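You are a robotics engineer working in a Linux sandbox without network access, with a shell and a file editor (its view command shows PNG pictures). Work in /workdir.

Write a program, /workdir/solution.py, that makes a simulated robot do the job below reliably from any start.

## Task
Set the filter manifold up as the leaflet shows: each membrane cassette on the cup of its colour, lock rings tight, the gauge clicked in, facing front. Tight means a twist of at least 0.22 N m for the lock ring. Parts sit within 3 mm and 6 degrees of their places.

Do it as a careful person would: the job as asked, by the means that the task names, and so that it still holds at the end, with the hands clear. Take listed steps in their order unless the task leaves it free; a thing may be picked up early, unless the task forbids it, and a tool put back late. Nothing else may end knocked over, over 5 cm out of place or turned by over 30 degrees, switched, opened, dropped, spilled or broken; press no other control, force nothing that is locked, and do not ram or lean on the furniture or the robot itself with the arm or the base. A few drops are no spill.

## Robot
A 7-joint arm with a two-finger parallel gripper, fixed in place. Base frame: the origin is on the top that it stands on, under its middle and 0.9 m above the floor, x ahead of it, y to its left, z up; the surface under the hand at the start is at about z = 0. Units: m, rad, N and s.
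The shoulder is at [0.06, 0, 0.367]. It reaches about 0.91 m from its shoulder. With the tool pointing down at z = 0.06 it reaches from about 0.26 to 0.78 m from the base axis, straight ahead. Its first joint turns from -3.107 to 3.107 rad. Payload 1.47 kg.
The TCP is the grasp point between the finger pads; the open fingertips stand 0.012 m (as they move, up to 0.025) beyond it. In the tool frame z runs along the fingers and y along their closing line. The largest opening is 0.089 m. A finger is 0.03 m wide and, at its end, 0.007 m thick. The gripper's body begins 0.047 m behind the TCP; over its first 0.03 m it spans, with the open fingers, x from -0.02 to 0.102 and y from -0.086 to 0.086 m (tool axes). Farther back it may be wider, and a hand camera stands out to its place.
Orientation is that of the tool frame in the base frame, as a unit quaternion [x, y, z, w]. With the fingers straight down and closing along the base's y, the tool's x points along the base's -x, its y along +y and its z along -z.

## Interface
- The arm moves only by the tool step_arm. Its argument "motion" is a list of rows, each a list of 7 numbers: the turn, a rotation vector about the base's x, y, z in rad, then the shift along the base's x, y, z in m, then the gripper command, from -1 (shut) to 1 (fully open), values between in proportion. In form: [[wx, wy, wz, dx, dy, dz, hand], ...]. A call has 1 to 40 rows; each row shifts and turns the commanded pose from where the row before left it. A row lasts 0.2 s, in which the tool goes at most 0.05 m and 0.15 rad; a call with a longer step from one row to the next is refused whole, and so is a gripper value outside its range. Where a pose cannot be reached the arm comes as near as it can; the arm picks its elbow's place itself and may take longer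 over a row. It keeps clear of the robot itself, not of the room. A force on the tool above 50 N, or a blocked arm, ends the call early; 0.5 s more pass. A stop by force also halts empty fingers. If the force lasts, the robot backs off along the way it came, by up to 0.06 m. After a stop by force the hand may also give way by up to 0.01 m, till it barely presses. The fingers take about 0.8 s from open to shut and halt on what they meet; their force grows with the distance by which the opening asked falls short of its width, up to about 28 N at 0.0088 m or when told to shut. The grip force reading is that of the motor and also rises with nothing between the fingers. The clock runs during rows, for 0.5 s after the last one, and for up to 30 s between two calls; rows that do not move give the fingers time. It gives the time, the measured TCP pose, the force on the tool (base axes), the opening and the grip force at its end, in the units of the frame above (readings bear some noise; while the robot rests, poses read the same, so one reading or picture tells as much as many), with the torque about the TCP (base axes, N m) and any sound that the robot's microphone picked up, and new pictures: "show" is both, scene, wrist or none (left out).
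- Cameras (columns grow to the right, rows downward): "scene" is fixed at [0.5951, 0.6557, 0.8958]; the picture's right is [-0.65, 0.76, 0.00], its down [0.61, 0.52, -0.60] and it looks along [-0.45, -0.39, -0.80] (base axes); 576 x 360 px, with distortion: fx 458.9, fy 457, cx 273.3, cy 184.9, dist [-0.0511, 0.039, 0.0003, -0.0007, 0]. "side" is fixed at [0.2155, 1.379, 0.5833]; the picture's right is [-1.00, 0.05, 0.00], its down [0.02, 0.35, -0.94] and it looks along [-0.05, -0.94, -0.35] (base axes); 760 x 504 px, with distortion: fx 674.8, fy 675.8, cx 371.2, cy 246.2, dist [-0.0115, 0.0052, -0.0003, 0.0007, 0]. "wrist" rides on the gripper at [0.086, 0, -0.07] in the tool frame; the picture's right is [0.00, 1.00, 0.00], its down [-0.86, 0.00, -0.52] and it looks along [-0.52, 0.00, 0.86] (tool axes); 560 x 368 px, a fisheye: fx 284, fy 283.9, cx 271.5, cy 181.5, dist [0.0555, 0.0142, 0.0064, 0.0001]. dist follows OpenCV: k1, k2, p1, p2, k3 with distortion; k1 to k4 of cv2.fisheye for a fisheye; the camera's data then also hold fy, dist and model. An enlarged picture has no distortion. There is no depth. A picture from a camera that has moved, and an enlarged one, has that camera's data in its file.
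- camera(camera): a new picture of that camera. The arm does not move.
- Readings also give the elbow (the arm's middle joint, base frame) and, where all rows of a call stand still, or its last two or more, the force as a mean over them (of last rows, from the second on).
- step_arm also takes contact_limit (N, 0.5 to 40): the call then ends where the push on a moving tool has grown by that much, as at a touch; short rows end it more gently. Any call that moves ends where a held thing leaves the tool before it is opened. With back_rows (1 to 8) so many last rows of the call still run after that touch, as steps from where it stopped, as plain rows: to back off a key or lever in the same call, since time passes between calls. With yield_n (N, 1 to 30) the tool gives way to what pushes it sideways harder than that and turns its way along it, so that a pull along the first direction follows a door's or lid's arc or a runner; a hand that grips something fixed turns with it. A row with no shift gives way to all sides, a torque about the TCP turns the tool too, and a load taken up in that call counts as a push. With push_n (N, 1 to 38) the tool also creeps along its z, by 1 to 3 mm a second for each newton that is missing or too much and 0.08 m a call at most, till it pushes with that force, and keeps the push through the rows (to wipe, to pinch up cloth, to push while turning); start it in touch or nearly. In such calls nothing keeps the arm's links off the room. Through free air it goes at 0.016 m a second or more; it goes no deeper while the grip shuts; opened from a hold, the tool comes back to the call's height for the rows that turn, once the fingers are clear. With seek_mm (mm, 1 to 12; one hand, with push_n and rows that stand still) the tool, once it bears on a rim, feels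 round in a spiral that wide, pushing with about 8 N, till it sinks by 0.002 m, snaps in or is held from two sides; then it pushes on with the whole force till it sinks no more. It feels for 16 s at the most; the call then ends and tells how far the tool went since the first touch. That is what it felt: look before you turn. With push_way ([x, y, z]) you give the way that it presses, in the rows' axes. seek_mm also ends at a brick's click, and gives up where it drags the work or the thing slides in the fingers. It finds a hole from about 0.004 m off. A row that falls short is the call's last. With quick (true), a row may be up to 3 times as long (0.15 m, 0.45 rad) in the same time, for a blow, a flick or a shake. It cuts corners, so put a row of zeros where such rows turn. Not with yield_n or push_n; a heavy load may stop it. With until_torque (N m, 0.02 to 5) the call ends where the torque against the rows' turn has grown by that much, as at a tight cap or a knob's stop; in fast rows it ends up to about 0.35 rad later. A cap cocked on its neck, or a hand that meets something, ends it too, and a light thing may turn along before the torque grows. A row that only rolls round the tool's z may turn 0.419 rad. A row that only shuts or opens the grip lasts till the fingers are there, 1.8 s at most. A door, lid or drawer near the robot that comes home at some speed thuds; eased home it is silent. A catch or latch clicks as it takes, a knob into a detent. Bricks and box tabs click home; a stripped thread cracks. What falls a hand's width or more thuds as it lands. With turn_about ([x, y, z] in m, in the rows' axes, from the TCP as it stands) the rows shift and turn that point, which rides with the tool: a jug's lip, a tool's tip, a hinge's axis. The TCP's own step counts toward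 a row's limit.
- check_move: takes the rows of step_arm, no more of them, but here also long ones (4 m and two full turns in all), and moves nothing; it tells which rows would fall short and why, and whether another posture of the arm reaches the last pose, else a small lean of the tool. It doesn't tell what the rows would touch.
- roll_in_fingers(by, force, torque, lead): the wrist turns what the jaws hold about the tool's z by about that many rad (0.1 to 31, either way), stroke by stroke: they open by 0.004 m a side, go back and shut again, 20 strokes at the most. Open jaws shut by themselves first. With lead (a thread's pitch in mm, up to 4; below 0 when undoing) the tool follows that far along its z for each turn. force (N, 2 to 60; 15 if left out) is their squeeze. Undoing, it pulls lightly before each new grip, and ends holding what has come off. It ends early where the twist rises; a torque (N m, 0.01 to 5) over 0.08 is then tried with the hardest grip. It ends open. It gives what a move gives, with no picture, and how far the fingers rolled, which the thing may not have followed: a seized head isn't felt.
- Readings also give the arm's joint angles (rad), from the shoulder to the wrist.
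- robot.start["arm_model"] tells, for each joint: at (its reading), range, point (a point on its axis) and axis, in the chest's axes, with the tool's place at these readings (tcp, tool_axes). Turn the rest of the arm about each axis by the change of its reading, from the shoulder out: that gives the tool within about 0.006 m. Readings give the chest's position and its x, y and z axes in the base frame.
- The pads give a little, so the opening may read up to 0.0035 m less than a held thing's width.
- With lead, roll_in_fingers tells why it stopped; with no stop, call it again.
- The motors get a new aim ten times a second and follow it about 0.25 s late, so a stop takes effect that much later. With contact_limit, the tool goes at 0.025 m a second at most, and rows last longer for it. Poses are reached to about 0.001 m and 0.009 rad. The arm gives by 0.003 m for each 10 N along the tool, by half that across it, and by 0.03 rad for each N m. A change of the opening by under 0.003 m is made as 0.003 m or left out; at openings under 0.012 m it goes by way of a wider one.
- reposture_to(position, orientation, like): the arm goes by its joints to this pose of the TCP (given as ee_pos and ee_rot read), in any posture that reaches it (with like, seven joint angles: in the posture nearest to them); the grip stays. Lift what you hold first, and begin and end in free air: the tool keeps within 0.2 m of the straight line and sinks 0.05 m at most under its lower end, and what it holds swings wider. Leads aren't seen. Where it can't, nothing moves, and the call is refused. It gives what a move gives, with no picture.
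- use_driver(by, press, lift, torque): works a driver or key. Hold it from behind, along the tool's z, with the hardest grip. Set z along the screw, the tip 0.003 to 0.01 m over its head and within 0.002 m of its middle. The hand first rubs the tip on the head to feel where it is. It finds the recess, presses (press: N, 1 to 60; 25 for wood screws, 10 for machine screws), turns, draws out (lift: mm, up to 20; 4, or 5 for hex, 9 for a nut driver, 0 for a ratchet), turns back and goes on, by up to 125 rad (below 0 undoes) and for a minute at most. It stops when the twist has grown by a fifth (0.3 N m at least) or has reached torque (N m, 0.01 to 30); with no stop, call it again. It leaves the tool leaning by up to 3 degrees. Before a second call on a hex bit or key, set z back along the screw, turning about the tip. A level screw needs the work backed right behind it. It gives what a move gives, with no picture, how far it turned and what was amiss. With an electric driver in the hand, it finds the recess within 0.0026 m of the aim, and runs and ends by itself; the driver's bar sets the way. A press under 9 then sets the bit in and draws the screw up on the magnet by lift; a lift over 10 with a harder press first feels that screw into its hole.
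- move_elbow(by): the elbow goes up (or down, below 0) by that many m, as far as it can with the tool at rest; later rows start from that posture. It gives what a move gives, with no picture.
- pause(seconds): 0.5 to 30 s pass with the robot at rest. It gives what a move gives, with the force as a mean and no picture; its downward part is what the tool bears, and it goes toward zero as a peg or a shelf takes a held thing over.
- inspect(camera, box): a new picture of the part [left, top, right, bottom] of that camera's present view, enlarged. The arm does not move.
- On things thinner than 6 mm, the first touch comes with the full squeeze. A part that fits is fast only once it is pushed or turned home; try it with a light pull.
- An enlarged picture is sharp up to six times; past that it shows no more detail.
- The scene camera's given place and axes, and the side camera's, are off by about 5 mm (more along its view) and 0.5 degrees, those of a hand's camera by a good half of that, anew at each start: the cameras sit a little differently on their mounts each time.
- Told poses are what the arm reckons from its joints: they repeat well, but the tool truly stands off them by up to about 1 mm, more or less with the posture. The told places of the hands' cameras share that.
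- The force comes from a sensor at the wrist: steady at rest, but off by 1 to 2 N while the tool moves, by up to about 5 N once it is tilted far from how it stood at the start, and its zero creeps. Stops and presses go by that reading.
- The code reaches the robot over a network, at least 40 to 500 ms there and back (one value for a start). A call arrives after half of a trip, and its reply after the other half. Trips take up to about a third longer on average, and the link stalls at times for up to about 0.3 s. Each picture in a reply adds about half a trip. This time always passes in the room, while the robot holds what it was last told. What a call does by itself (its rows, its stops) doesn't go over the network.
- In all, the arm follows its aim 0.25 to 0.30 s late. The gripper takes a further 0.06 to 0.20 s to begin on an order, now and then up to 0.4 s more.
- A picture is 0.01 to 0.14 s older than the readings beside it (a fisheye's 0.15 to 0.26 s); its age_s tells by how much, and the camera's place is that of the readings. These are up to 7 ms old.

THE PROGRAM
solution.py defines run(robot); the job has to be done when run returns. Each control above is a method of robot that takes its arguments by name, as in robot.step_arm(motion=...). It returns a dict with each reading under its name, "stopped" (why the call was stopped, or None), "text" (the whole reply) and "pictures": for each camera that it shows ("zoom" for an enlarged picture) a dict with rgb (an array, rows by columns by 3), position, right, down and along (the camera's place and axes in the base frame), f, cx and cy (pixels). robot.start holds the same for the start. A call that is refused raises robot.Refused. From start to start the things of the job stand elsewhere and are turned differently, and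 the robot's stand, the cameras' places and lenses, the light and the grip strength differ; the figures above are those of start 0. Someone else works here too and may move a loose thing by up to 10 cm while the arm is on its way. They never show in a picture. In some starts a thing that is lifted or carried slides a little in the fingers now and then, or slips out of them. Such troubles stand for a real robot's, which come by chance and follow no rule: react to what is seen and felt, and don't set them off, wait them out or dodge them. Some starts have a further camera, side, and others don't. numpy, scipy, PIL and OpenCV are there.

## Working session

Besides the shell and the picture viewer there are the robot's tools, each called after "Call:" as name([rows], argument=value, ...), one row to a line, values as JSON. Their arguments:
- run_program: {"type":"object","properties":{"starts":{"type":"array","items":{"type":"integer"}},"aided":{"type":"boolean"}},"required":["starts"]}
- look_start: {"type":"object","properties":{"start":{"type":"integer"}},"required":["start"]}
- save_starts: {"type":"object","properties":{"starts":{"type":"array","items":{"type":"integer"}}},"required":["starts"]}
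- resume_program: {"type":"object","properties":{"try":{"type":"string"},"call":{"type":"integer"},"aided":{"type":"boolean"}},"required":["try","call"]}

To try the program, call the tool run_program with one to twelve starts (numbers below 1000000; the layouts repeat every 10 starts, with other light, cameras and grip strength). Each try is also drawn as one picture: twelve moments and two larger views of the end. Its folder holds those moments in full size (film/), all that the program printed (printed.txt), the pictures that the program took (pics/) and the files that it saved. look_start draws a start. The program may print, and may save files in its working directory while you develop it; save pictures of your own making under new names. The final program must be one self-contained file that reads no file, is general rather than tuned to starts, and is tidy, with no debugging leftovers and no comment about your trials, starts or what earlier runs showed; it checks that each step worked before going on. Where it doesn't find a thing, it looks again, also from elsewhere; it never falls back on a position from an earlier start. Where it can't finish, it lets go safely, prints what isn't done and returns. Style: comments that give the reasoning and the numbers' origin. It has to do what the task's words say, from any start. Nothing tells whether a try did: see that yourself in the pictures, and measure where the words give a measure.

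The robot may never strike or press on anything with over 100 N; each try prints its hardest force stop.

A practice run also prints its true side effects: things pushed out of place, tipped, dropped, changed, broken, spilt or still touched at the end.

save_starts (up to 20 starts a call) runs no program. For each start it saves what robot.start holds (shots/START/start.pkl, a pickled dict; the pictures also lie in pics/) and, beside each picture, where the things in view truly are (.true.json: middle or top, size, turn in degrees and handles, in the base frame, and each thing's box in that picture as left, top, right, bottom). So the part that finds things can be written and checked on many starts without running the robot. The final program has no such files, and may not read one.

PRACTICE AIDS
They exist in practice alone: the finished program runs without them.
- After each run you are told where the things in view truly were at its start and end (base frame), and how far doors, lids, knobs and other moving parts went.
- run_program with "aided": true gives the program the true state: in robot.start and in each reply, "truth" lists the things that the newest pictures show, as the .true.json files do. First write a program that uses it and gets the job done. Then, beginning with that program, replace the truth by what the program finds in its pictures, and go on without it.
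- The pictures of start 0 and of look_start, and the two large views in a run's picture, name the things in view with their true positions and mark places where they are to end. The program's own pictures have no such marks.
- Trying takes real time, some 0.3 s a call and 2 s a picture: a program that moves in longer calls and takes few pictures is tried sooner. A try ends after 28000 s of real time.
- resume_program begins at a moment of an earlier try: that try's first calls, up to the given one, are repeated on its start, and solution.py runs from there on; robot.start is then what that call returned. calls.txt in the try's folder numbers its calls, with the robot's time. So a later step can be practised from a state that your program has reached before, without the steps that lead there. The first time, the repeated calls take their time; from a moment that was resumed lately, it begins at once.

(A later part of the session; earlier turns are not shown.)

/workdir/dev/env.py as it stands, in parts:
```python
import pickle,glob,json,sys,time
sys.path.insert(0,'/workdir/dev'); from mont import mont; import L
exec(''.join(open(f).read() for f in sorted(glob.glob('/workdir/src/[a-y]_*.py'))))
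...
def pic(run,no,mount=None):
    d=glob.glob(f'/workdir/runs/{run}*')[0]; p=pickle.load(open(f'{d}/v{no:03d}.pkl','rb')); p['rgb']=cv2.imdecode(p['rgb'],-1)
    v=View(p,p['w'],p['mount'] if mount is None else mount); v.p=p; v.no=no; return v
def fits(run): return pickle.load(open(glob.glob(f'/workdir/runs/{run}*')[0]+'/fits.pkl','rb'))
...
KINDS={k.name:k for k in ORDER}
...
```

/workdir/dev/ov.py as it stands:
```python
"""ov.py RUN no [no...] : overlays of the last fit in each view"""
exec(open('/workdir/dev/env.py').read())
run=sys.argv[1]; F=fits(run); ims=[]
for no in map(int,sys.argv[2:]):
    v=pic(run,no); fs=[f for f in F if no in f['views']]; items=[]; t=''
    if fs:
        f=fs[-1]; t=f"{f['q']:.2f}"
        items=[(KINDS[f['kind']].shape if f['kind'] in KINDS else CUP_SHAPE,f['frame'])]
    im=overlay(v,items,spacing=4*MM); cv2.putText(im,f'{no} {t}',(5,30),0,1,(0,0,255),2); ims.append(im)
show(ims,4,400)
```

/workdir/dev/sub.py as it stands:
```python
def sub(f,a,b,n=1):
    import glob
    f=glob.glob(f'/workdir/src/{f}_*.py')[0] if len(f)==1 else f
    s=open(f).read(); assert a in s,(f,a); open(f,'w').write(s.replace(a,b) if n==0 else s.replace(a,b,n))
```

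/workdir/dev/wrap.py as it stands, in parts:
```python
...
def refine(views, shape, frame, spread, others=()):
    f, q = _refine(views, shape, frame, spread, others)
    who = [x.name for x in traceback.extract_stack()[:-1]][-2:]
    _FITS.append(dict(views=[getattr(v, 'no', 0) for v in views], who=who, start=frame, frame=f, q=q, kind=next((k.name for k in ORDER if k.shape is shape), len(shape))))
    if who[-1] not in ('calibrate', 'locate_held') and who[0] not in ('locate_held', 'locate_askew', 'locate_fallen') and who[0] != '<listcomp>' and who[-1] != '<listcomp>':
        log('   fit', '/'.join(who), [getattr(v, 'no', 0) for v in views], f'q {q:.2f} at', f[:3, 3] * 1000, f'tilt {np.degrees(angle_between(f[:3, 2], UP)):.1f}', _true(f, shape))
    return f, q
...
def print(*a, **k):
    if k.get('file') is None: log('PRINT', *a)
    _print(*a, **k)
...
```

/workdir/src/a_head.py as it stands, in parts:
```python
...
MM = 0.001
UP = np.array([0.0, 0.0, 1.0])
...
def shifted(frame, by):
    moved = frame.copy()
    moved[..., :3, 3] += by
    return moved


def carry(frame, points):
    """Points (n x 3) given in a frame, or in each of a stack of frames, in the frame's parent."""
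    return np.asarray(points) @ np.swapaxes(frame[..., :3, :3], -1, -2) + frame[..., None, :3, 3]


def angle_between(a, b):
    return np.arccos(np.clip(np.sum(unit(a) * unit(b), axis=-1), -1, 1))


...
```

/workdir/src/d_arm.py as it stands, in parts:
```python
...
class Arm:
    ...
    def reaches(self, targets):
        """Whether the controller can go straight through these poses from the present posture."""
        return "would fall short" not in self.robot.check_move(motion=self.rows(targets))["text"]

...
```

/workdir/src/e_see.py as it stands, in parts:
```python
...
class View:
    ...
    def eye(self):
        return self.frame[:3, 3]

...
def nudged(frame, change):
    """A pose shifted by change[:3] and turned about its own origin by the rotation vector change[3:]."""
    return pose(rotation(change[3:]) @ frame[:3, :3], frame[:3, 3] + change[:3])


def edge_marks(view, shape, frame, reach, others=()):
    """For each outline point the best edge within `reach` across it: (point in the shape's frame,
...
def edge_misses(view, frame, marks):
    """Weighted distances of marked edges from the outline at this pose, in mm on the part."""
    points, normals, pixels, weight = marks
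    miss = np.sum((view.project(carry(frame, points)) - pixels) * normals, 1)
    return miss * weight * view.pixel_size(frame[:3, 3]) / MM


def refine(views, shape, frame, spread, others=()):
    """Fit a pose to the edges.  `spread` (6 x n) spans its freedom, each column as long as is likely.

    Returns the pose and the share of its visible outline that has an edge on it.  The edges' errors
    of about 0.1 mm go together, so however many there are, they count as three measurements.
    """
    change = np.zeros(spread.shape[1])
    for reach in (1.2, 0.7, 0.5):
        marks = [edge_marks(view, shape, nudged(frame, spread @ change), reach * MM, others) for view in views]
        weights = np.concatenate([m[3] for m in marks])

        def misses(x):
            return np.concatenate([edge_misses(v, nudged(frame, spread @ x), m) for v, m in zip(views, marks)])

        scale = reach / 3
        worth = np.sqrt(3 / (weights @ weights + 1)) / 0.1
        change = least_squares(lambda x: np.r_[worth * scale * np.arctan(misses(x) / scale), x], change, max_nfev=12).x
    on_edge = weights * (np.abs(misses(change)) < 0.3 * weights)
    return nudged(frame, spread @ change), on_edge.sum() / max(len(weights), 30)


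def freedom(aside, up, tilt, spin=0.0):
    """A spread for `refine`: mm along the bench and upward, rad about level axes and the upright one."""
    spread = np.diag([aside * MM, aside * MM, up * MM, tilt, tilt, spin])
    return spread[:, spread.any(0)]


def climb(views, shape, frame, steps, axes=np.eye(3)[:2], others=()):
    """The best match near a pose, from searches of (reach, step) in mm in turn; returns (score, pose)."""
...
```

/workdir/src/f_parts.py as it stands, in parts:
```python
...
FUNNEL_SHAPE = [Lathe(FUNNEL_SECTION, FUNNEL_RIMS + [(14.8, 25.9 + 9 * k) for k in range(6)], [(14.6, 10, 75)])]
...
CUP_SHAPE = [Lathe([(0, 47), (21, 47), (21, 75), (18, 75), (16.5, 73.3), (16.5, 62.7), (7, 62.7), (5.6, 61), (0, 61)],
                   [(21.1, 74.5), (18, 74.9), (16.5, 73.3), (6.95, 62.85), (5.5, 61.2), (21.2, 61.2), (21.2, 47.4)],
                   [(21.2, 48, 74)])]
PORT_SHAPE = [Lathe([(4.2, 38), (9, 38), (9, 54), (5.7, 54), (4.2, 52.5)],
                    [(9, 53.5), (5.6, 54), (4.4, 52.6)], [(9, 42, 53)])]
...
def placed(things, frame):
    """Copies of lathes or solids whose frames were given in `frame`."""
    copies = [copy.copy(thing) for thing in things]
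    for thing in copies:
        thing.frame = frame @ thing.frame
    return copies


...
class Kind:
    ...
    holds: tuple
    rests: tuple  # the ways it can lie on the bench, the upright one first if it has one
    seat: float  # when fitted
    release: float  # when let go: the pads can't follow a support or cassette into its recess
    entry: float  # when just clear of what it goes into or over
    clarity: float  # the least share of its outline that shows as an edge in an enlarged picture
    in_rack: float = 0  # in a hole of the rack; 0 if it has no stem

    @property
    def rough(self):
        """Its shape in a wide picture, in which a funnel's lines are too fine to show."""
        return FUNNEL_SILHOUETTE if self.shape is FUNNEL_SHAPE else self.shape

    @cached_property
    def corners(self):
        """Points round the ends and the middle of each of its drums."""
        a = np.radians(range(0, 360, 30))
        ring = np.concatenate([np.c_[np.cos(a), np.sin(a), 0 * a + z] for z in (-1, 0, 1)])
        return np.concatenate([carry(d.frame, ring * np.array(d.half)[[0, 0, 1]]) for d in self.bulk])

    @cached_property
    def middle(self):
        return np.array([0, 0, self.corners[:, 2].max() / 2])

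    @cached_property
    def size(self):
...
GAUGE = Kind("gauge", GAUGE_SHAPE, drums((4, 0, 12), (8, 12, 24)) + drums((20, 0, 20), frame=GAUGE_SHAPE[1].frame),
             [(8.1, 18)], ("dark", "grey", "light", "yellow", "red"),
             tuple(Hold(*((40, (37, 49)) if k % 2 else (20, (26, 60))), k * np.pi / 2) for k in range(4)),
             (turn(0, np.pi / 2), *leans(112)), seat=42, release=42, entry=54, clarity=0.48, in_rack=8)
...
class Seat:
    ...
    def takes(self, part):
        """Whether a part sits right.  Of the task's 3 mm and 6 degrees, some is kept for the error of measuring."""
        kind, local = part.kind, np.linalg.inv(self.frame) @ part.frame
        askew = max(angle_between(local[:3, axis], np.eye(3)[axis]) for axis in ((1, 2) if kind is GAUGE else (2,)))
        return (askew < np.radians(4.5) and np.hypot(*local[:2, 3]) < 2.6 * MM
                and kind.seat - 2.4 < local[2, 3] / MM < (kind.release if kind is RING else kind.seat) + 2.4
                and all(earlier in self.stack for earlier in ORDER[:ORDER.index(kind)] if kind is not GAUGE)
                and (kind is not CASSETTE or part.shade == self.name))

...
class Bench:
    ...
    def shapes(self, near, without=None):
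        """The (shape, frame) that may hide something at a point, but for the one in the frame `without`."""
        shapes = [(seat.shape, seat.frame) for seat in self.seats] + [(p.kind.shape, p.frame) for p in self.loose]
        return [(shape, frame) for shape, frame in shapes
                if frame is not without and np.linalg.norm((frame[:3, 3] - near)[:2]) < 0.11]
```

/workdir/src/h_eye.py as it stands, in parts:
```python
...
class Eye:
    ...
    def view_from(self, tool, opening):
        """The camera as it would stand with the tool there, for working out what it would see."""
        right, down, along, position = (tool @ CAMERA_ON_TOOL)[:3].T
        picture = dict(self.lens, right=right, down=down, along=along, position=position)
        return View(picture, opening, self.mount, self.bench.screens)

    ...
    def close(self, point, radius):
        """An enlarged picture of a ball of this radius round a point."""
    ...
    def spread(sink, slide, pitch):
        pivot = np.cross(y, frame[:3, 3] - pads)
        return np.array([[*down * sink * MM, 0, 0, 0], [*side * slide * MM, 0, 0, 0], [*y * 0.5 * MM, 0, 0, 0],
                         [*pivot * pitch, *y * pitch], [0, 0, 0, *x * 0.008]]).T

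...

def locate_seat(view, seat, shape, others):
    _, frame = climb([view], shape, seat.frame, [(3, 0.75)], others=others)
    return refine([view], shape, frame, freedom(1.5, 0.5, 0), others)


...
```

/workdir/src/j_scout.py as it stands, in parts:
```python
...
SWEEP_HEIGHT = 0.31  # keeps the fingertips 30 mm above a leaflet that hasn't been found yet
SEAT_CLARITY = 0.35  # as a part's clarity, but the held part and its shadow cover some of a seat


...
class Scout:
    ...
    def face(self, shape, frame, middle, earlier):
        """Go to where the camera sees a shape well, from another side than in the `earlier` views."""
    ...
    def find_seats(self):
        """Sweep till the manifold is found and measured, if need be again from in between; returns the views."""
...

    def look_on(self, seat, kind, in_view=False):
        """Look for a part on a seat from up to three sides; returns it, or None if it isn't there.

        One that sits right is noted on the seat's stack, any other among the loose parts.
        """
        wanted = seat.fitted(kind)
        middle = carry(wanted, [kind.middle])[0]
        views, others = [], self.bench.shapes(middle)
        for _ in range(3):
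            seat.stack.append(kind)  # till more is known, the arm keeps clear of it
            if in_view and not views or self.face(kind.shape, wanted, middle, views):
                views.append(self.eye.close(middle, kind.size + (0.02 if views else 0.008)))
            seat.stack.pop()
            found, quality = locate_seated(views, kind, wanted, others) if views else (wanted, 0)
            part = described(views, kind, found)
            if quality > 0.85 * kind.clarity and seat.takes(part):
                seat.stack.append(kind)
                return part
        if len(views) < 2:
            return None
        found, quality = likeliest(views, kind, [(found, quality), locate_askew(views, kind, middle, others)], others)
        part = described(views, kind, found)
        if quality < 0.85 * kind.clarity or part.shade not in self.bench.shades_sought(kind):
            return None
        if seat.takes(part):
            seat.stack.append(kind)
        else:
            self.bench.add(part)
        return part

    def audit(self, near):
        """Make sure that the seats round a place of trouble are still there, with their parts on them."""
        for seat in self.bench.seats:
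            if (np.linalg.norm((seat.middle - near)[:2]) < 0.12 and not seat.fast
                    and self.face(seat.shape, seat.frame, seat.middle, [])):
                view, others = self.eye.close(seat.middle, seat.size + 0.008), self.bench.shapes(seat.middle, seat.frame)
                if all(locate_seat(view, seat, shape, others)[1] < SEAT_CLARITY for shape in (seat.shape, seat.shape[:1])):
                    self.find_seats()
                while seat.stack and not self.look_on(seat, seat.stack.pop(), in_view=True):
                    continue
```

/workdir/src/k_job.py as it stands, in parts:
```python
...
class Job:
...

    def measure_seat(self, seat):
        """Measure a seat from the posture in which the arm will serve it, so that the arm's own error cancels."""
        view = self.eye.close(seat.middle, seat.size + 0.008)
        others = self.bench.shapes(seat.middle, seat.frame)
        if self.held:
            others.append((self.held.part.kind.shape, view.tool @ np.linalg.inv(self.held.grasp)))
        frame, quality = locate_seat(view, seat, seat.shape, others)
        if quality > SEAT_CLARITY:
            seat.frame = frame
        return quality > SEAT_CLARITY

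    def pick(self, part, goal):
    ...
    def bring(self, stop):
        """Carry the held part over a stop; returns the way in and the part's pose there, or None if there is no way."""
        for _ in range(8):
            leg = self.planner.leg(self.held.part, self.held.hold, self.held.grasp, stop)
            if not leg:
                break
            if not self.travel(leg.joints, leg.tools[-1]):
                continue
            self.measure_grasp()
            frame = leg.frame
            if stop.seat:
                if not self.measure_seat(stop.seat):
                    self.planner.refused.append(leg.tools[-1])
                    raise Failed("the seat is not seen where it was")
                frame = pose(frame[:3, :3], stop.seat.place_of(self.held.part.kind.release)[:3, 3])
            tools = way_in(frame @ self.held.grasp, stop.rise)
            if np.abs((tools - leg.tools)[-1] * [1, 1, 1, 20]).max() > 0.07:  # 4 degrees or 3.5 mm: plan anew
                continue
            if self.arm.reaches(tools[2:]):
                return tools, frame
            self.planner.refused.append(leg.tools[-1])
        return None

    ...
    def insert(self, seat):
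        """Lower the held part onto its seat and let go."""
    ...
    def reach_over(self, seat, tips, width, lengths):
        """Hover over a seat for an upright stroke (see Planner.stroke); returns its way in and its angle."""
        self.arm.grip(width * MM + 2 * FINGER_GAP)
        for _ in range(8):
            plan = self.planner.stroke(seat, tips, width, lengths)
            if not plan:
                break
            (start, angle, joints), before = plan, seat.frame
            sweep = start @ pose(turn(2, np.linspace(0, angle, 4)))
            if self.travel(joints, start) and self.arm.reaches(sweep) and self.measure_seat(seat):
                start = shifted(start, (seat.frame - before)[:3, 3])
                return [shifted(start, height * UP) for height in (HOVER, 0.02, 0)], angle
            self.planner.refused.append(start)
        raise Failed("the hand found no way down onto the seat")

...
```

```bash
cd /workdir; cp -r src src_bak_034; cat > /tmp/p1.py <<'E'
import sys; sys.path.insert(0,'/workdir/dev')
from sub import sub
# 1. seats by layers
sub('f','''    @property
    def shape(self):
        into = np.linalg.inv(self.frame)
        own = PORT_SHAPE if self.name == "port" else CUP_SHAPE
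        return own + [lathe for kind in self.stack for lathe in placed(kind.shape, into @ self.fitted(kind))]
''','''    @property
    def layers(self):
        """The (shape, pose) of the seat itself and of each part on it."""
        own = PORT_SHAPE if self.name == "port" else CUP_SHAPE
        return [(own, self.frame)] + [(kind.shape, self.fitted(kind)) for kind in self.stack]

    @property
    def shape(self):
        return [lathe for shape, frame in self.layers for lathe in placed(shape, np.linalg.inv(self.frame) @ frame)]
''')
sub('h','''def locate_seat(view, seat, shape, others):
    _, frame = climb([view], shape, seat.frame, [(3, 0.75)], others=others)
    return refine([view], shape, frame, freedom(1.5, 0.5, 0), others)
''','''def locate_seat(view, seat, others):
    """Measure a seat; returns its pose, or None if it isn't seen.

    What counts is the topmost part on it, as the next one goes onto that.  But that may be hidden,
    and a funnel's lines look all alike from above; then the cup itself has to do.
    """
    layers = seat.layers
    for shape, frame in (layers[-1], layers[0]):
        if shape is not FUNNEL_SHAPE:
            rest = others + [layer for layer in layers if layer[0] is not shape]
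            _, start = climb([view], shape, frame, [(4, 1), (1, 0.5)], others=rest)
            found, quality = refine([view], shape, start, freedom(1.5, 0.4, 0), rest)
            if quality > 0.4:  # the held part and its shadow cover some of it
                return shifted(seat.frame, (found - frame)[:3, 3])
    return None
''')
sub('k','''        frame, quality = locate_seat(view, seat, seat.shape, others)
        if quality > SEAT_CLARITY:
            seat.frame = frame
        return quality > SEAT_CLARITY
''','''        return self.scout.measure_seat(seat, others)
''')
sub('k','''        """Measure a seat from the posture in which the arm will serve it, so that the arm's own error cancels."""
        view = self.eye.close(seat.middle, seat.size + 0.008)
        others = self.bench.shapes(seat.middle, seat.frame)
        if self.held:
            others.append((self.held.part.kind.shape, view.tool @ np.linalg.inv(self.held.grasp)))
        return self.scout.measure_seat(seat, others)
''','''XXX''')
sub('k','''    def measure_seat(self, seat):
XXX
''','')
sub('k','''                if not self.measure_seat(stop.seat):
''','''                in_hand = (self.held.part.kind.shape, self.arm.tool @ np.linalg.inv(self.held.grasp))
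                if not self.scout.measure_seat(stop.seat, in_hand):
''')
sub('k','''self.arm.reaches(sweep) and self.measure_seat(seat):''','''self.arm.reaches(sweep) and self.scout.measure_seat(seat):''')
sub('j','''SEAT_CLARITY = 0.35  # as a part's clarity, but the held part and its shadow cover some of a seat
''','')
sub('j','''    def look_on(self, seat, kind, in_view=False):''','''    def measure_seat(self, seat, *others):
        """Measure a seat from the posture in which the arm is to deal with it, so that the arm's own error cancels."""
        view = self.eye.close(seat.middle, seat.size + 0.008)
        frame = locate_seat(view, seat, [*self.bench.shapes(seat.middle, seat.frame), *others])
        if frame is not None:
            seat.frame = frame
        return frame is not None

    def look_on(self, seat, kind, in_view=False):''')
sub('j','''            if (np.linalg.norm((seat.middle - near)[:2]) < 0.12 and not seat.fast
                    and self.face(seat.shape, seat.frame, seat.middle, [])):
                view, others = self.eye.close(seat.middle, seat.size + 0.008), self.bench.shapes(seat.middle, seat.frame)
                if all(locate_seat(view, seat, shape, others)[1] < SEAT_CLARITY for shape in (seat.shape, seat.shape[:1])):
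                    self.find_seats()
                while seat.stack and not self.look_on(seat, seat.stack.pop(), in_view=True):
                    continue
''','''            if np.linalg.norm((seat.middle - near)[:2]) < 0.12 and not seat.fast:
                sides = []
                while len(sides) < 3 and self.face(seat.shape, seat.frame, seat.middle, sides):
                    if self.measure_seat(seat):
                        break
                    sides.append(self.eye.view_from(self.arm.tool, self.arm.opening))
                else:
                    self.find_seats()
                while seat.stack and not self.look_on(seat, seat.stack.pop(), in_view=not sides):
                    continue
''')
# 2
sub('f','''        """Whether a part sits right.  Of the task's 3 mm and 6 degrees, some is kept for the error of measuring."""
''','''        """Whether a part sits right.  Of the task's 3 mm and 6 degrees, some is kept for the error of measuring.

        Sideways there is more leeway: a part that is upright and right down can only be within its 1.3 mm of play.
        """
''')
sub('f','np.hypot(*local[:2, 3]) < 2.6 * MM','np.hypot(*local[:2, 3]) < 4.5 * MM')
# 3
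sub('e','''    Returns the pose and the share of its visible outline that has an edge on it.  The edges' errors
    of about 0.1 mm go together, so however many there are, they count as three measurements.
    """
    change = np.zeros(spread.shape[1])
    for reach in (1.2, 0.7, 0.5):
        marks = [edge_marks(view, shape, nudged(frame, spread @ change), reach * MM, others) for view in views]
        weights = np.concatenate([m[3] for m in marks])

        def misses(x):
            return np.concatenate([edge_misses(v, nudged(frame, spread @ x), m) for v, m in zip(views, marks)])

        scale = reach / 3
        worth = np.sqrt(3 / (weights @ weights + 1)) / 0.1
        change = least_squares(lambda x: np.r_[worth * scale * np.arctan(misses(x) / scale), x], change, max_nfev=12).x
    on_edge = weights * (np.abs(misses(change)) < 0.3 * weights)
    return nudged(frame, spread @ change), on_edge.sum() / max(len(weights), 30)
''','''    Returns the pose and the share of its visible outline that has an edge on it.  The edges' errors
    of about 0.1 mm go together, so however many there are, they count as three measurements a view.
    Several views may each be off by the arm's own error, 0.7 mm, across their line of sight.
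    """
    def frames(x):
        asides = x[count:].reshape(len(views), -1) * 0.7 * MM
        fitted = nudged(frame, spread @ x[:count])
        return [shifted(fitted, view.told[:3, :len(aside)] @ aside) for view, aside in zip(views, asides)]

    def misses(x):
        return np.concatenate([edge_misses(*sighting) for sighting in zip(views, frames(x), marks)])

    count, several = spread.shape[1], len(views) > 1
    change = np.zeros(count + 2 * len(views) * several)
    for reach in (2.0,) * several + (1.2, 0.7, 0.5):
        marks = [edge_marks(view, shape, at, reach * MM, others) for view, at in zip(views, frames(change))]
        weights, scale = np.concatenate([m[3] for m in marks]), reach / 3
        worth = np.sqrt(3 * len(views) / (weights @ weights + 1)) / 0.1
        change = least_squares(lambda x: np.r_[worth * scale * np.arctan(misses(x) / scale), x], change, max_nfev=12).x
    on_edge = weights * (np.abs(misses(change)) < 0.3 * weights)
    return nudged(frame, spread @ change[:count]), on_edge.sum() / max(len(weights), 30)
''')
E
python /tmp/p1.py; cat > /tmp/t1.py <<'E'
exec(open('/workdir/dev/env.py').read())
for run in ('034_start30','034_start36'):
    for f in fits(run):
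        if len(f['views'])>1 and f['kind'] in KINDS and f['who'][0] in ('confirm','look_on'):
            V=[pic(run,n) for n in f['views']]; k=KINDS[f['kind']]
            sp=freedom(1,2,.04,.08*(k is GAUGE)) if f['who'][0]=='look_on' else freedom(2,.7,.015,.08*(k is GAUGE or abs(f['start'][2,2])<.99))
            t=time.time(); fr,q=refine(V,k.shape,f['start'],sp); t=time.time()-t
            mid=carry(fr,[k.middle])[0]; T=[t for v in V for t in v.p['truth'] if t['name'].endswith(k.name)]
            e=min([mid-t['centre'] for t in T],key=np.linalg.norm,default=np.ones(3))*1000
            print(run,f['who'][0],k.name,f['views'],f"{f['q']:.2f} -> {q:.2f}",e.round(1),f'{np.degrees(angle_between(fr[:3,2],UP)):.1f}',f'{t:.2f}s')
E
python /tmp/t1.py
```

```text
034_start30 confirm gauge [36, 37] 0.45 -> 0.54 [ 0.4 -0.1 -0.1] 0.1 0.50s
034_start30 confirm funnel [38, 39] 0.22 -> 0.21 [-4.3 -3.1 -0.7] 0.2 0.58s
034_start30 confirm funnel [42, 43] 0.05 -> 0.06 [-117.4  -52.3   -0.8] 0.4 0.58s
034_start30 confirm funnel [58, 59] 0.05 -> 0.05 [-380.1 -469.3   -0.9] 0.6 0.57s
034_start30 confirm cassette [86, 87] 0.73 -> 0.92 [-2.6  0.1 -0.1] 0.2 0.32s
034_start30 look_on funnel [144, 145] 0.37 -> 0.45 [ 0.3 -0.5 -7.9] 0.3 0.55s
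034_start30 look_on funnel [144, 145, 146] 0.29 -> 0.36 [ 0.8 -0.2 -6.5] 0.4 0.86s
034_start30 confirm lock ring [160, 161] 0.70 -> 0.78 [ 1.5  0.7 -0.6] 179.5 0.41s
034_start30 look_on lock ring [173, 174] 0.39 -> 0.53 [ 1.2 -1.2  0.8] 0.2 0.46s
034_start30 look_on lock ring [173, 174, 175] 0.30 -> 0.51 [ 0.7 -1.1  0.8] 0.1 0.72s
034_start30 confirm cassette [218, 219] 0.13 -> 0.26 [-21.  -33.8 -71.4] 89.9 0.40s
034_start30 confirm cassette [220, 221] 0.14 -> 0.14 [-26.9 -69.9 -71.2] 90.0 0.39s
034_start30 confirm lock ring [222, 223] 0.08 -> 0.09 [-248.5 -133.6    9.8] 90.8 0.45s
034_start30 confirm lock ring [224, 225] 0.04 -> 0.05 [-224.3 -198.6  -57.8] 88.9 0.49s
034_start30 confirm support [226, 227] 0.01 -> 0.01 [-200.7 -411.6  -49.8] 88.9 0.37s
034_start30 confirm support [228, 229] 0.01 -> 0.02 [-208.  -439.1  -49.9] 89.4 0.33s
034_start30 confirm funnel [230, 231] 0.03 -> 0.03 [-196.4 -404.  -104.8] 94.5 0.56s
034_start30 confirm funnel [232, 233] 0.05 -> 0.05 [-198.2 -390.4 -104.4] 93.2 0.56s
034_start30 confirm funnel [234, 235] 0.08 -> 0.09 [-220.2 -300.4 -103.1] 92.2 0.57s
034_start30 confirm lock ring [250, 251] 0.04 -> 0.05 [-459.8   38.5  -58.2] 89.8 0.50s
034_start30 confirm lock ring [252, 253] 0.15 -> 0.17 [-219.2  -71.3   10.1] 89.6 0.56s
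034_start30 confirm lock ring [254, 255] 0.15 -> 0.19 [-171.5   92.7    9.9] 89.2 0.55s
034_start36 confirm lock ring [32, 33] 0.69 -> 0.92 [-0.  -0.2 -0.5] 0.1 0.37s
034_start36 confirm lock ring [35, 36] 0.63 -> 0.85 [ 0.2  0.5 -0.4] 0.1 0.44s
034_start36 confirm lock ring [37, 38] 0.13 -> 0.15 [-160.2   50.3   -0.9] 0.6 0.52s
034_start36 confirm lock ring [39, 40] 0.15 -> 0.15 [-103.4   25.    -0.9] 0.3 0.53s
034_start36 confirm lock ring [41, 42] 0.10 -> 0.10 [-128.5  -35.4   -0.6] 0.5 0.51s
034_start36 confirm gauge [46, 47] 0.38 -> 0.59 [ 0.3  0.1 -0.2] 0.1 0.52s
034_start36 confirm gauge [48, 49] 0.08 -> 0.11 [ 95.  205.   -0.5] 0.2 0.53s
034_start36 confirm gauge [50, 51] 0.13 -> 0.12 [26.3 -3.1  0. ] 0.9 0.52s
034_start36 confirm gauge [52, 53] 0.10 -> 0.08 [-9.1  0.1 -0.1] 0.7 0.50s
034_start36 confirm lock ring [71, 72] 0.62 -> 0.84 [ 0.2  0.4 -0.5] 0.1 0.39s
034_start36 confirm gauge [73, 74] 0.40 -> 0.53 [ 0.2  0.7 -0.6] 0.2 0.50s
034_start36 confirm gauge [75, 76] 0.12 -> 0.09 [32.3 76.3 -1.1] 0.7 0.52s
034_start36 confirm gauge [77, 78] 0.08 -> 0.10 [ 94.6 170.6  -0.1] 0.0 0.36s
034_start36 confirm gauge [79, 80] 0.10 -> 0.10 [-17.4 -12.1  -0.5] 0.2 0.38s
034_start36 confirm support [91, 92] 0.76 -> 0.89 [ 0.1  0.5 -0.2] 0.2 0.31s
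034_start36 confirm gauge [93, 94] 0.04 -> 0.07 [318.3 506.4 -29.6] 89.5 0.45s
034_start36 confirm gauge [109, 110] 0.11 -> 0.11 [ 64.1 565.9 -30.2] 90.2 0.46s
034_start36 confirm gauge [111, 112] 0.41 -> 0.50 [ 0.5  0.3 -0.4] 0.2 0.42s
034_start36 confirm lock ring [192, 193] 0.68 -> 0.75 [ 0.7 -0.2 -0.8] 179.6 0.29s
034_start36 confirm lock ring [208, 209] 0.61 -> 0.88 [ 0.1 -0.  -0.6] 0.1 0.29s
034_start36 confirm lock ring [226, 227] 0.63 -> 0.88 [ 0.7 -0.8 -0.6] 0.1 0.31s
```

```bash
cd /workdir; grep -n "look_on\|measure_seat\|PRINT" runs/034_start30/log.txt | cut -c1-220 | sed -n 14,80p
```

```text
146:[386 649s]    fit measure_seat/locate_seat [91] q 0.74 at [259.3  73.5   0.2] tilt 0.0 
150:[395 661s]    fit look_on/locate_seated [92] q 0.96 at [259.7  72.9  79.1] tilt 0.1 cassette err [-0.2  0.9 -0.4] truetilt 0
151:[395 661s] look_on yellow cassette sits True cassette yellow mid [259.8  72.9  84.6] tilt 0.1 cassette err [-0.2  0.9 -0.4] truetilt 0 local [ 0.6  0.4 79. ] (0s)
163:[414 690s]    fit measure_seat/locate_seat [96] q 0.74 at [255.6 -19.7   0.6] tilt 0.0 
167:[423 702s]    fit look_on/locate_seated [97] q 0.97 at [255.3 -19.9  79.9] tilt 0.4 cassette err [-0.7 -1.8  0.4] truetilt 0
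168:[423 702s] look_on red cassette sits True cassette red mid [255.3 -19.8  85.4] tilt 0.4 cassette err [-0.7 -1.8  0.4] truetilt 0 local [ 0.2 -0.3 79.3] (0s)
179:[443 729s]    fit measure_seat/locate_seat [101] q 0.66 at [261.3 162.5   0.2] tilt 0.0 
182:[452 740s]    fit look_on/locate_seated [102] q 0.63 at [261.8 162.8  83.5] tilt 0.5 funnel err [-1.5  0.7 -0. ] truetilt 0
183:[452 740s] look_on blue funnel sits True funnel light mid [261.5 162.7 121. ] tilt 0.5 funnel err [-1.5  0.7 -0. ] truetilt 0 local [-0.3  0.5 83.2] (0s)
195:[472 767s]    fit measure_seat/locate_seat [106] q 0.49 at [260.   72.6   0.1] tilt 0.0 
198:[481 780s]    fit look_on/locate_seated [107] q 0.63 at [260.6  72.1  84.4] tilt 0.0 funnel err [0.6 1.1 0.9] truetilt 0
199:[481 780s] look_on yellow funnel sits True funnel light mid [260.6  72.1 121.9] tilt 0.0 funnel err [0.6 1.1 0.9] truetilt 0 local [ 0.5  0.6 84.2] (0s)
211:[502 813s]    fit measure_seat/locate_seat [111] q 0.56 at [256.8 -17.4   0.7] tilt 0.0 
214:[511 826s]    fit look_on/locate_seated [112] q 0.62 at [257.1 -17.8  84.3] tilt 0.2 funnel err [0.2 1.3 0.8] truetilt 0
215:[511 826s] look_on red funnel sits True funnel light mid [257.2 -17.7 121.8] tilt 0.2 funnel err [0.2 1.3 0.8] truetilt 0 local [ 0.3  0.2 83.6] (0s)
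227:[531 852s]    fit measure_seat/locate_seat [116] q 0.32 at [264.7 161.    0.3] tilt 0.0 
228:[531 852s] PRINT lock ring (blue): the seat is not seen where it was
239:[548 877s]    fit look_on/locate_seated [119] q 0.61 at [262.3 162.5  82.1] tilt 0.3 funnel err [-0.7  0.7 -1.4] truetilt 0
240:[548 877s] look_on blue funnel sits True funnel light mid [262.3 162.7 119.6] tilt 0.3 funnel err [-0.7  0.7 -1.4] truetilt 0 local [ 0.1  1.  81.9] (0s)
242:[552 882s]    fit look_on/locate_seated [121] q 0.60 at [258.9  70.7  82. ] tilt 0.6 funnel err [-1.3  0.1 -1.5] truetilt 0
243:[552 882s] look_on yellow funnel sits True funnel light mid [258.7  71.1 119.5] tilt 0.6 funnel err [-1.3  0.1 -1.5] truetilt 0 local [ 1.9 -1.1 81.9] (0s)
253:[572 910s]    fit measure_seat/locate_seat [125] q 0.36 at [264.  160.9   0.2] tilt 0.0 
257:[581 927s]    fit look_on/locate_seated [126] q 0.87 at [265.6 159.9  75.1] tilt 0.3 lock ring err [ 1.5 -1.   0.6] truetilt 0
258:[581 927s] look_on blue lock ring sits True lock ring grey mid [265.5 160.   90.6] tilt 0.3 lock ring err [ 1.5 -1.   0.6] truetilt 0 local [ 1.   1.5 74.8] (0s)
261:[586 935s]    fit measure_seat/locate_seat [127] q 0.36 at [262.3 161.4   0.3] tilt 0.0 
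273:[631 1031s]    fit look_on/locate_seated [128] q 0.81 at [262.6 162.8  69. ] tilt 0.2 lock ring err [-0.4  1.9  0.5] truetilt 0
274:[631 1031s] look_on blue lock ring sits True lock ring light mid [262.6 162.9  84.5] tilt 0.2 lock ring err [-0.4  1.9  0.5] truetilt 0 local [-1.5  0.3 68.7] (0s)
286:[653 1064s]    fit measure_seat/locate_seat [132] q 0.34 at [260.4  71.7   0.2] tilt 0.0 
287:[653 1064s] PRINT lock ring (yellow): the seat is not seen where it was
299:[670 1091s]    fit look_on/locate_seated [135] q 0.67 at [261.3  70.4  84.3] tilt 0.3 funnel err [ 0.3 -0.4  0.8] truetilt 0
300:[670 1091s] look_on yellow funnel sits True funnel light mid [261.3  70.6 121.8] tilt 0.3 funnel err [ 0.3 -0.4  0.8] truetilt 0 local [ 2.2  1.3 84.2] (1s)
302:[674 1096s]    fit look_on/locate_seated [137] q 0.65 at [257.7 -19.6  85.3] tilt 0.6 funnel err [ 0.9 -0.3  1.8] truetilt 0
303:[674 1096s] look_on red funnel sits True funnel light mid [257.9 -19.3 122.8] tilt 0.6 funnel err [ 0.9 -0.3  1.8] truetilt 0 local [ 2.2  0.9 84.6] (0s)
314:[695 1131s]    fit measure_seat/locate_seat [141] q 0.29 at [259.5  71.    0.3] tilt 0.0 
315:[695 1131s] PRINT lock ring (yellow): the seat is not seen where it was
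326:[716 1163s]    fit look_on/locate_seated [144] q 0.63 at [260.4  70.   83.2] tilt 0.3 funnel err [-0.8 -0.8 -0.3] truetilt 0
327:[719 1168s]    fit look_on/locate_seated [144, 145] q 0.37 at [261.7  70.2  75.6] tilt 0.2 funnel err [ 0.6 -0.8 -7.9] truetilt 0
328:[722 1174s]    fit look_on/locate_seated [144, 145, 146] q 0.29 at [261.8  70.4  76.4] tilt 0.2 funnel err [ 0.6 -0.6 -7.1] truetilt 0
338:[722 1174s] look_on yellow funnel sits False funnel light mid [261.4  70.1 121.9] tilt 0.6 funnel err [ 0.4 -0.9  0.9] truetilt 0 local [ 2.7  1.7 84.3] (63s)
340:[726 1207s]    fit look_on/locate_seated [148] q 0.56 at [255.9 -19.4  82.2] tilt 0.5 funnel err [-1.3 -0.1 -1.3] truetilt 0
341:[726 1207s] look_on red funnel sits True funnel light mid [255.7 -19.1 119.7] tilt 0.5 funnel err [-1.3 -0.1 -1.3] truetilt 0 local [ 2.  -0.9 81.5] (0s)
351:[743 1235s]    fit measure_seat/locate_seat [152] q 0.60 at [259.9  72.6   0.1] tilt 0.0 
353:[752 1248s]    fit look_on/locate_seated [153] q 0.64 at [260.1  72.2  84.1] tilt 0.1 funnel err [0.1 1.2 0.6] truetilt 0
354:[752 1248s] look_on yellow funnel sits True funnel light mid [260.1  72.2 121.6] tilt 0.1 funnel err [0.1 1.2 0.6] truetilt 0 local [ 0.4  0.1 84. ] (0s)
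364:[769 1282s] PRINT lock ring (yellow): the part slipped out of the fingers
385:[808 1361s]    fit measure_seat/locate_seat [165] q 0.38 at [259.8  72.    0.2] tilt 0.0 
390:[818 1380s]    fit look_on/locate_seated [166] q 0.89 at [259.5  71.8  75.2] tilt 0.3 lock ring err [-0.4  0.8  0.7] truetilt 0
391:[818 1380s] look_on yellow lock ring sits True lock ring light mid [259.6  71.8  90.7] tilt 0.3 lock ring err [-0.4  0.8  0.7] truetilt 0 local [ 0.2 -0.2 75. ] (0s)
394:[827 1396s]    fit measure_seat/locate_seat [167] q 0.31 at [262.1  72.8   0.5] tilt 0.0 
397:[831 1401s]    fit measure_seat/locate_seat [168] q 0.25 at [262.8  72.8   0.3] tilt 0.0 
400:[835 1406s]    fit measure_seat/locate_seat [169] q 0.27 at [263.   72.6   0.3] tilt 0.0 
403:[839 1410s]    fit measure_seat/locate_seat [170] q 0.33 at [263.2  72.1   0.3] tilt 0.0 
406:[843 1415s]    fit measure_seat/locate_seat [171] q 0.35 at [263.6  71.8   0.5] tilt 0.0 
409:[847 1419s]    fit measure_seat/locate_seat [172] q 0.42 at [263.8  71.4   0.4] tilt 0.0 
421:[897 1520s]    fit look_on/locate_seated [173] q 0.42 at [262.2  69.4  68.5] tilt 1.3 lock ring err [ 1.9 -1.8 -0. ] truetilt 0
422:[904 1533s]    fit look_on/locate_seated [173, 174] q 0.39 at [261.5  70.1  70.9] tilt 0.6 lock ring err [ 1.6 -0.7  2.4] truetilt 0
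423:[910 1542s]    fit look_on/locate_seated [173, 174, 175] q 0.30 at [261.6  70.1  71. ] tilt 0.6 lock ring err [ 1.6 -0.7  2.5] truetilt 0
433:[910 1542s] look_on yellow lock ring sits False None local 0 (36s)
434:[910 1542s] PRINT lock ring (yellow): the part is not fast
436:[916 1580s]    fit look_on/locate_seated [176] q 0.50 at [263.   70.1  73.3] tilt 1.0 lock ring err [ 3.2 -0.7  4.8] truetilt 0
437:[916 1580s] look_on yellow lock ring sits True lock ring light mid [263.2  70.3  88.8] tilt 1.0 lock ring err [ 3.2 -0.7  4.8] truetilt 0 local [ 1.3 -0.8 72.9] (1s)
444:[999 1699s]    fit look_on/locate_seated [207] q 0.00 at [-3839.9 -1419.2    75. ] tilt 0.0 lock ring err [-4154.9 -1163.2    74.5] truetilt 180
445:[999 1699s]    fit look_on/locate_seated [207] q 0.00 at [-3839.9 -1419.2    75. ] tilt 0.0 lock ring err [-4154.9 -1163.2    74.5] truetilt 180
446:[999 1699s]    fit look_on/locate_seated [207] q 0.00 at [-3839.9 -1419.2    75. ] tilt 0.0 lock ring err [-4154.9 -1163.2    74.5] truetilt 180
447:[999 1699s] look_on yellow lock ring sits False None local 0 (0s)
448:[1000 1699s]    fit look_on/locate_seated [208] q 0.00 at [-3839.9 -1419.2    83.5] tilt 0.0 funnel err [-4096.9 -1400.2    -0. ] truetilt 0
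449:[1000 1699s]    fit look_on/locate_seated [208] q 0.00 at [-3839.9 -1419.2    83.5] tilt 0.0 funnel err [-4096.9 -1400.2    -0. ] truetilt 0
```

```bash
cd /workdir; python dev/ov.py 034_start30 126 128 167 172 173 174 175 176; grep -n "" runs/034_start30/log.txt | sed -n 388,421p | cut -c1-420
```

```text
388:[811 1372s] go_in short 2.2 F [-1.5, 0.2, 0.7] miss [-0.6  0.6] (0s)
389:[812 1373s]    step_arm stop: stopped in row 3: the force on the tool changed by as much a heard None F [-1.4, -0.1, 0.6] z 0.1182
390:[818 1380s]    fit look_on/locate_seated [166] q 0.89 at [259.5  71.8  75.2] tilt 0.3 lock ring err [-0.4  0.8  0.7] truetilt 0
391:[818 1380s] look_on yellow lock ring sits True lock ring light mid [259.6  71.8  90.7] tilt 0.3 lock ring err [-0.4  0.8  0.7] truetilt 0 local [ 0.2 -0.2 75. ] (0s)
392:[819 1382s] stroke 135 (3s)
393:[824 1395s] travel True dev 0.02 (1s)
394:[827 1396s]    fit measure_seat/locate_seat [167] q 0.31 at [262.1  72.8   0.5] tilt 0.0 
395:[827 1396s] stroke 180 (1s)
396:[828 1400s] travel True dev 0.02 (0s)
397:[831 1401s]    fit measure_seat/locate_seat [168] q 0.25 at [262.8  72.8   0.3] tilt 0.0 
398:[831 1401s] stroke 180 (2s)
399:[832 1405s] travel True dev 0.01 (0s)
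400:[835 1406s]    fit measure_seat/locate_seat [169] q 0.27 at [263.   72.6   0.3] tilt 0.0 
401:[835 1406s] stroke 180 (2s)
402:[836 1409s] travel True dev 0.01 (0s)
403:[839 1410s]    fit measure_seat/locate_seat [170] q 0.33 at [263.2  72.1   0.3] tilt 0.0 
404:[839 1410s] stroke 180 (1s)
405:[840 1414s] travel True dev 0.01 (0s)
406:[843 1415s]    fit measure_seat/locate_seat [171] q 0.35 at [263.6  71.8   0.5] tilt 0.0 
407:[843 1415s] stroke 180 (1s)
408:[844 1418s] travel True dev 0.01 (0s)
409:[847 1419s]    fit measure_seat/locate_seat [172] q 0.42 at [263.8  71.4   0.4] tilt 0.0 
410:[849 1424s] go_in short 0.2 F [-1.5, -0.5, 0.3] miss [ 0.4 -0.4] (0s)
411:[851 1427s] squeeze w 0.0512 F [-7.3, 2.0, 3.3] (0s)
412:[856 1440s] squeeze w 0.052 F [-5.7, 1.9, 1.7] (0s)
413:[861 1452s] squeeze w 0.052 F [-8.0, 2.1, 3.4] (0s)
414:[862 1459s]    TRUTH lock ring [260.  71.  87.] tilt 0 yaw -150.0
415:[866 1465s] squeeze w 0.052 F [-6.7, 1.5, 3.3] (0s)
416:[871 1478s] squeeze w 0.0512 F [-7.3, 1.5, 3.7] (0s)
417:[876 1491s] squeeze w 0.0516 F [-8.4, 2.6, 3.5] (0s)
418:[881 1504s] squeeze w 0.052 F [-7.9, 2.5, 3.5] (0s)
419:[882 1507s]    step_arm stop: stopped in row 7: the torque grew by the amount asked; the c heard None F [-2.2, 1.0, 3.4] z 0.1158
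420:[893 1516s] screw 0.4266666666666667 0.00:0.03 -3.14:-0.04 0.00:0.01 3.14:0.00 0.00:-0.01 -3.14:-0.02 0.00:0.01 3.14:0.01 0.00:0.01 -3.14:0.02 0.00:0.02 3.14:0.00 0.00:0.01 -3.14:0.04 0.00:0.01 3.14:0.01 0.00:0.03 -3.14:0.04 0.00:0.01 3.14:0.01 0.00:0.05 -3.14:0.03 0.00:0.01 3.14:0.00 0.00:0.02 -3.14:0.17! -0.08:0.19 -0.08:-0.07 -0.08:0.18 -0.08:0.18 -0.08:0.28 -0.08:0.23 -0.08:0.18 -0.08:0.20 -0.08:0.44 -0.08:0.
421:[897 1520s]    fit look_on/locate_seated [173] q 0.42 at [262.2  69.4  68.5] tilt 1.3 lock ring err [ 1.9 -1.8 -0. ] truetilt 0
```

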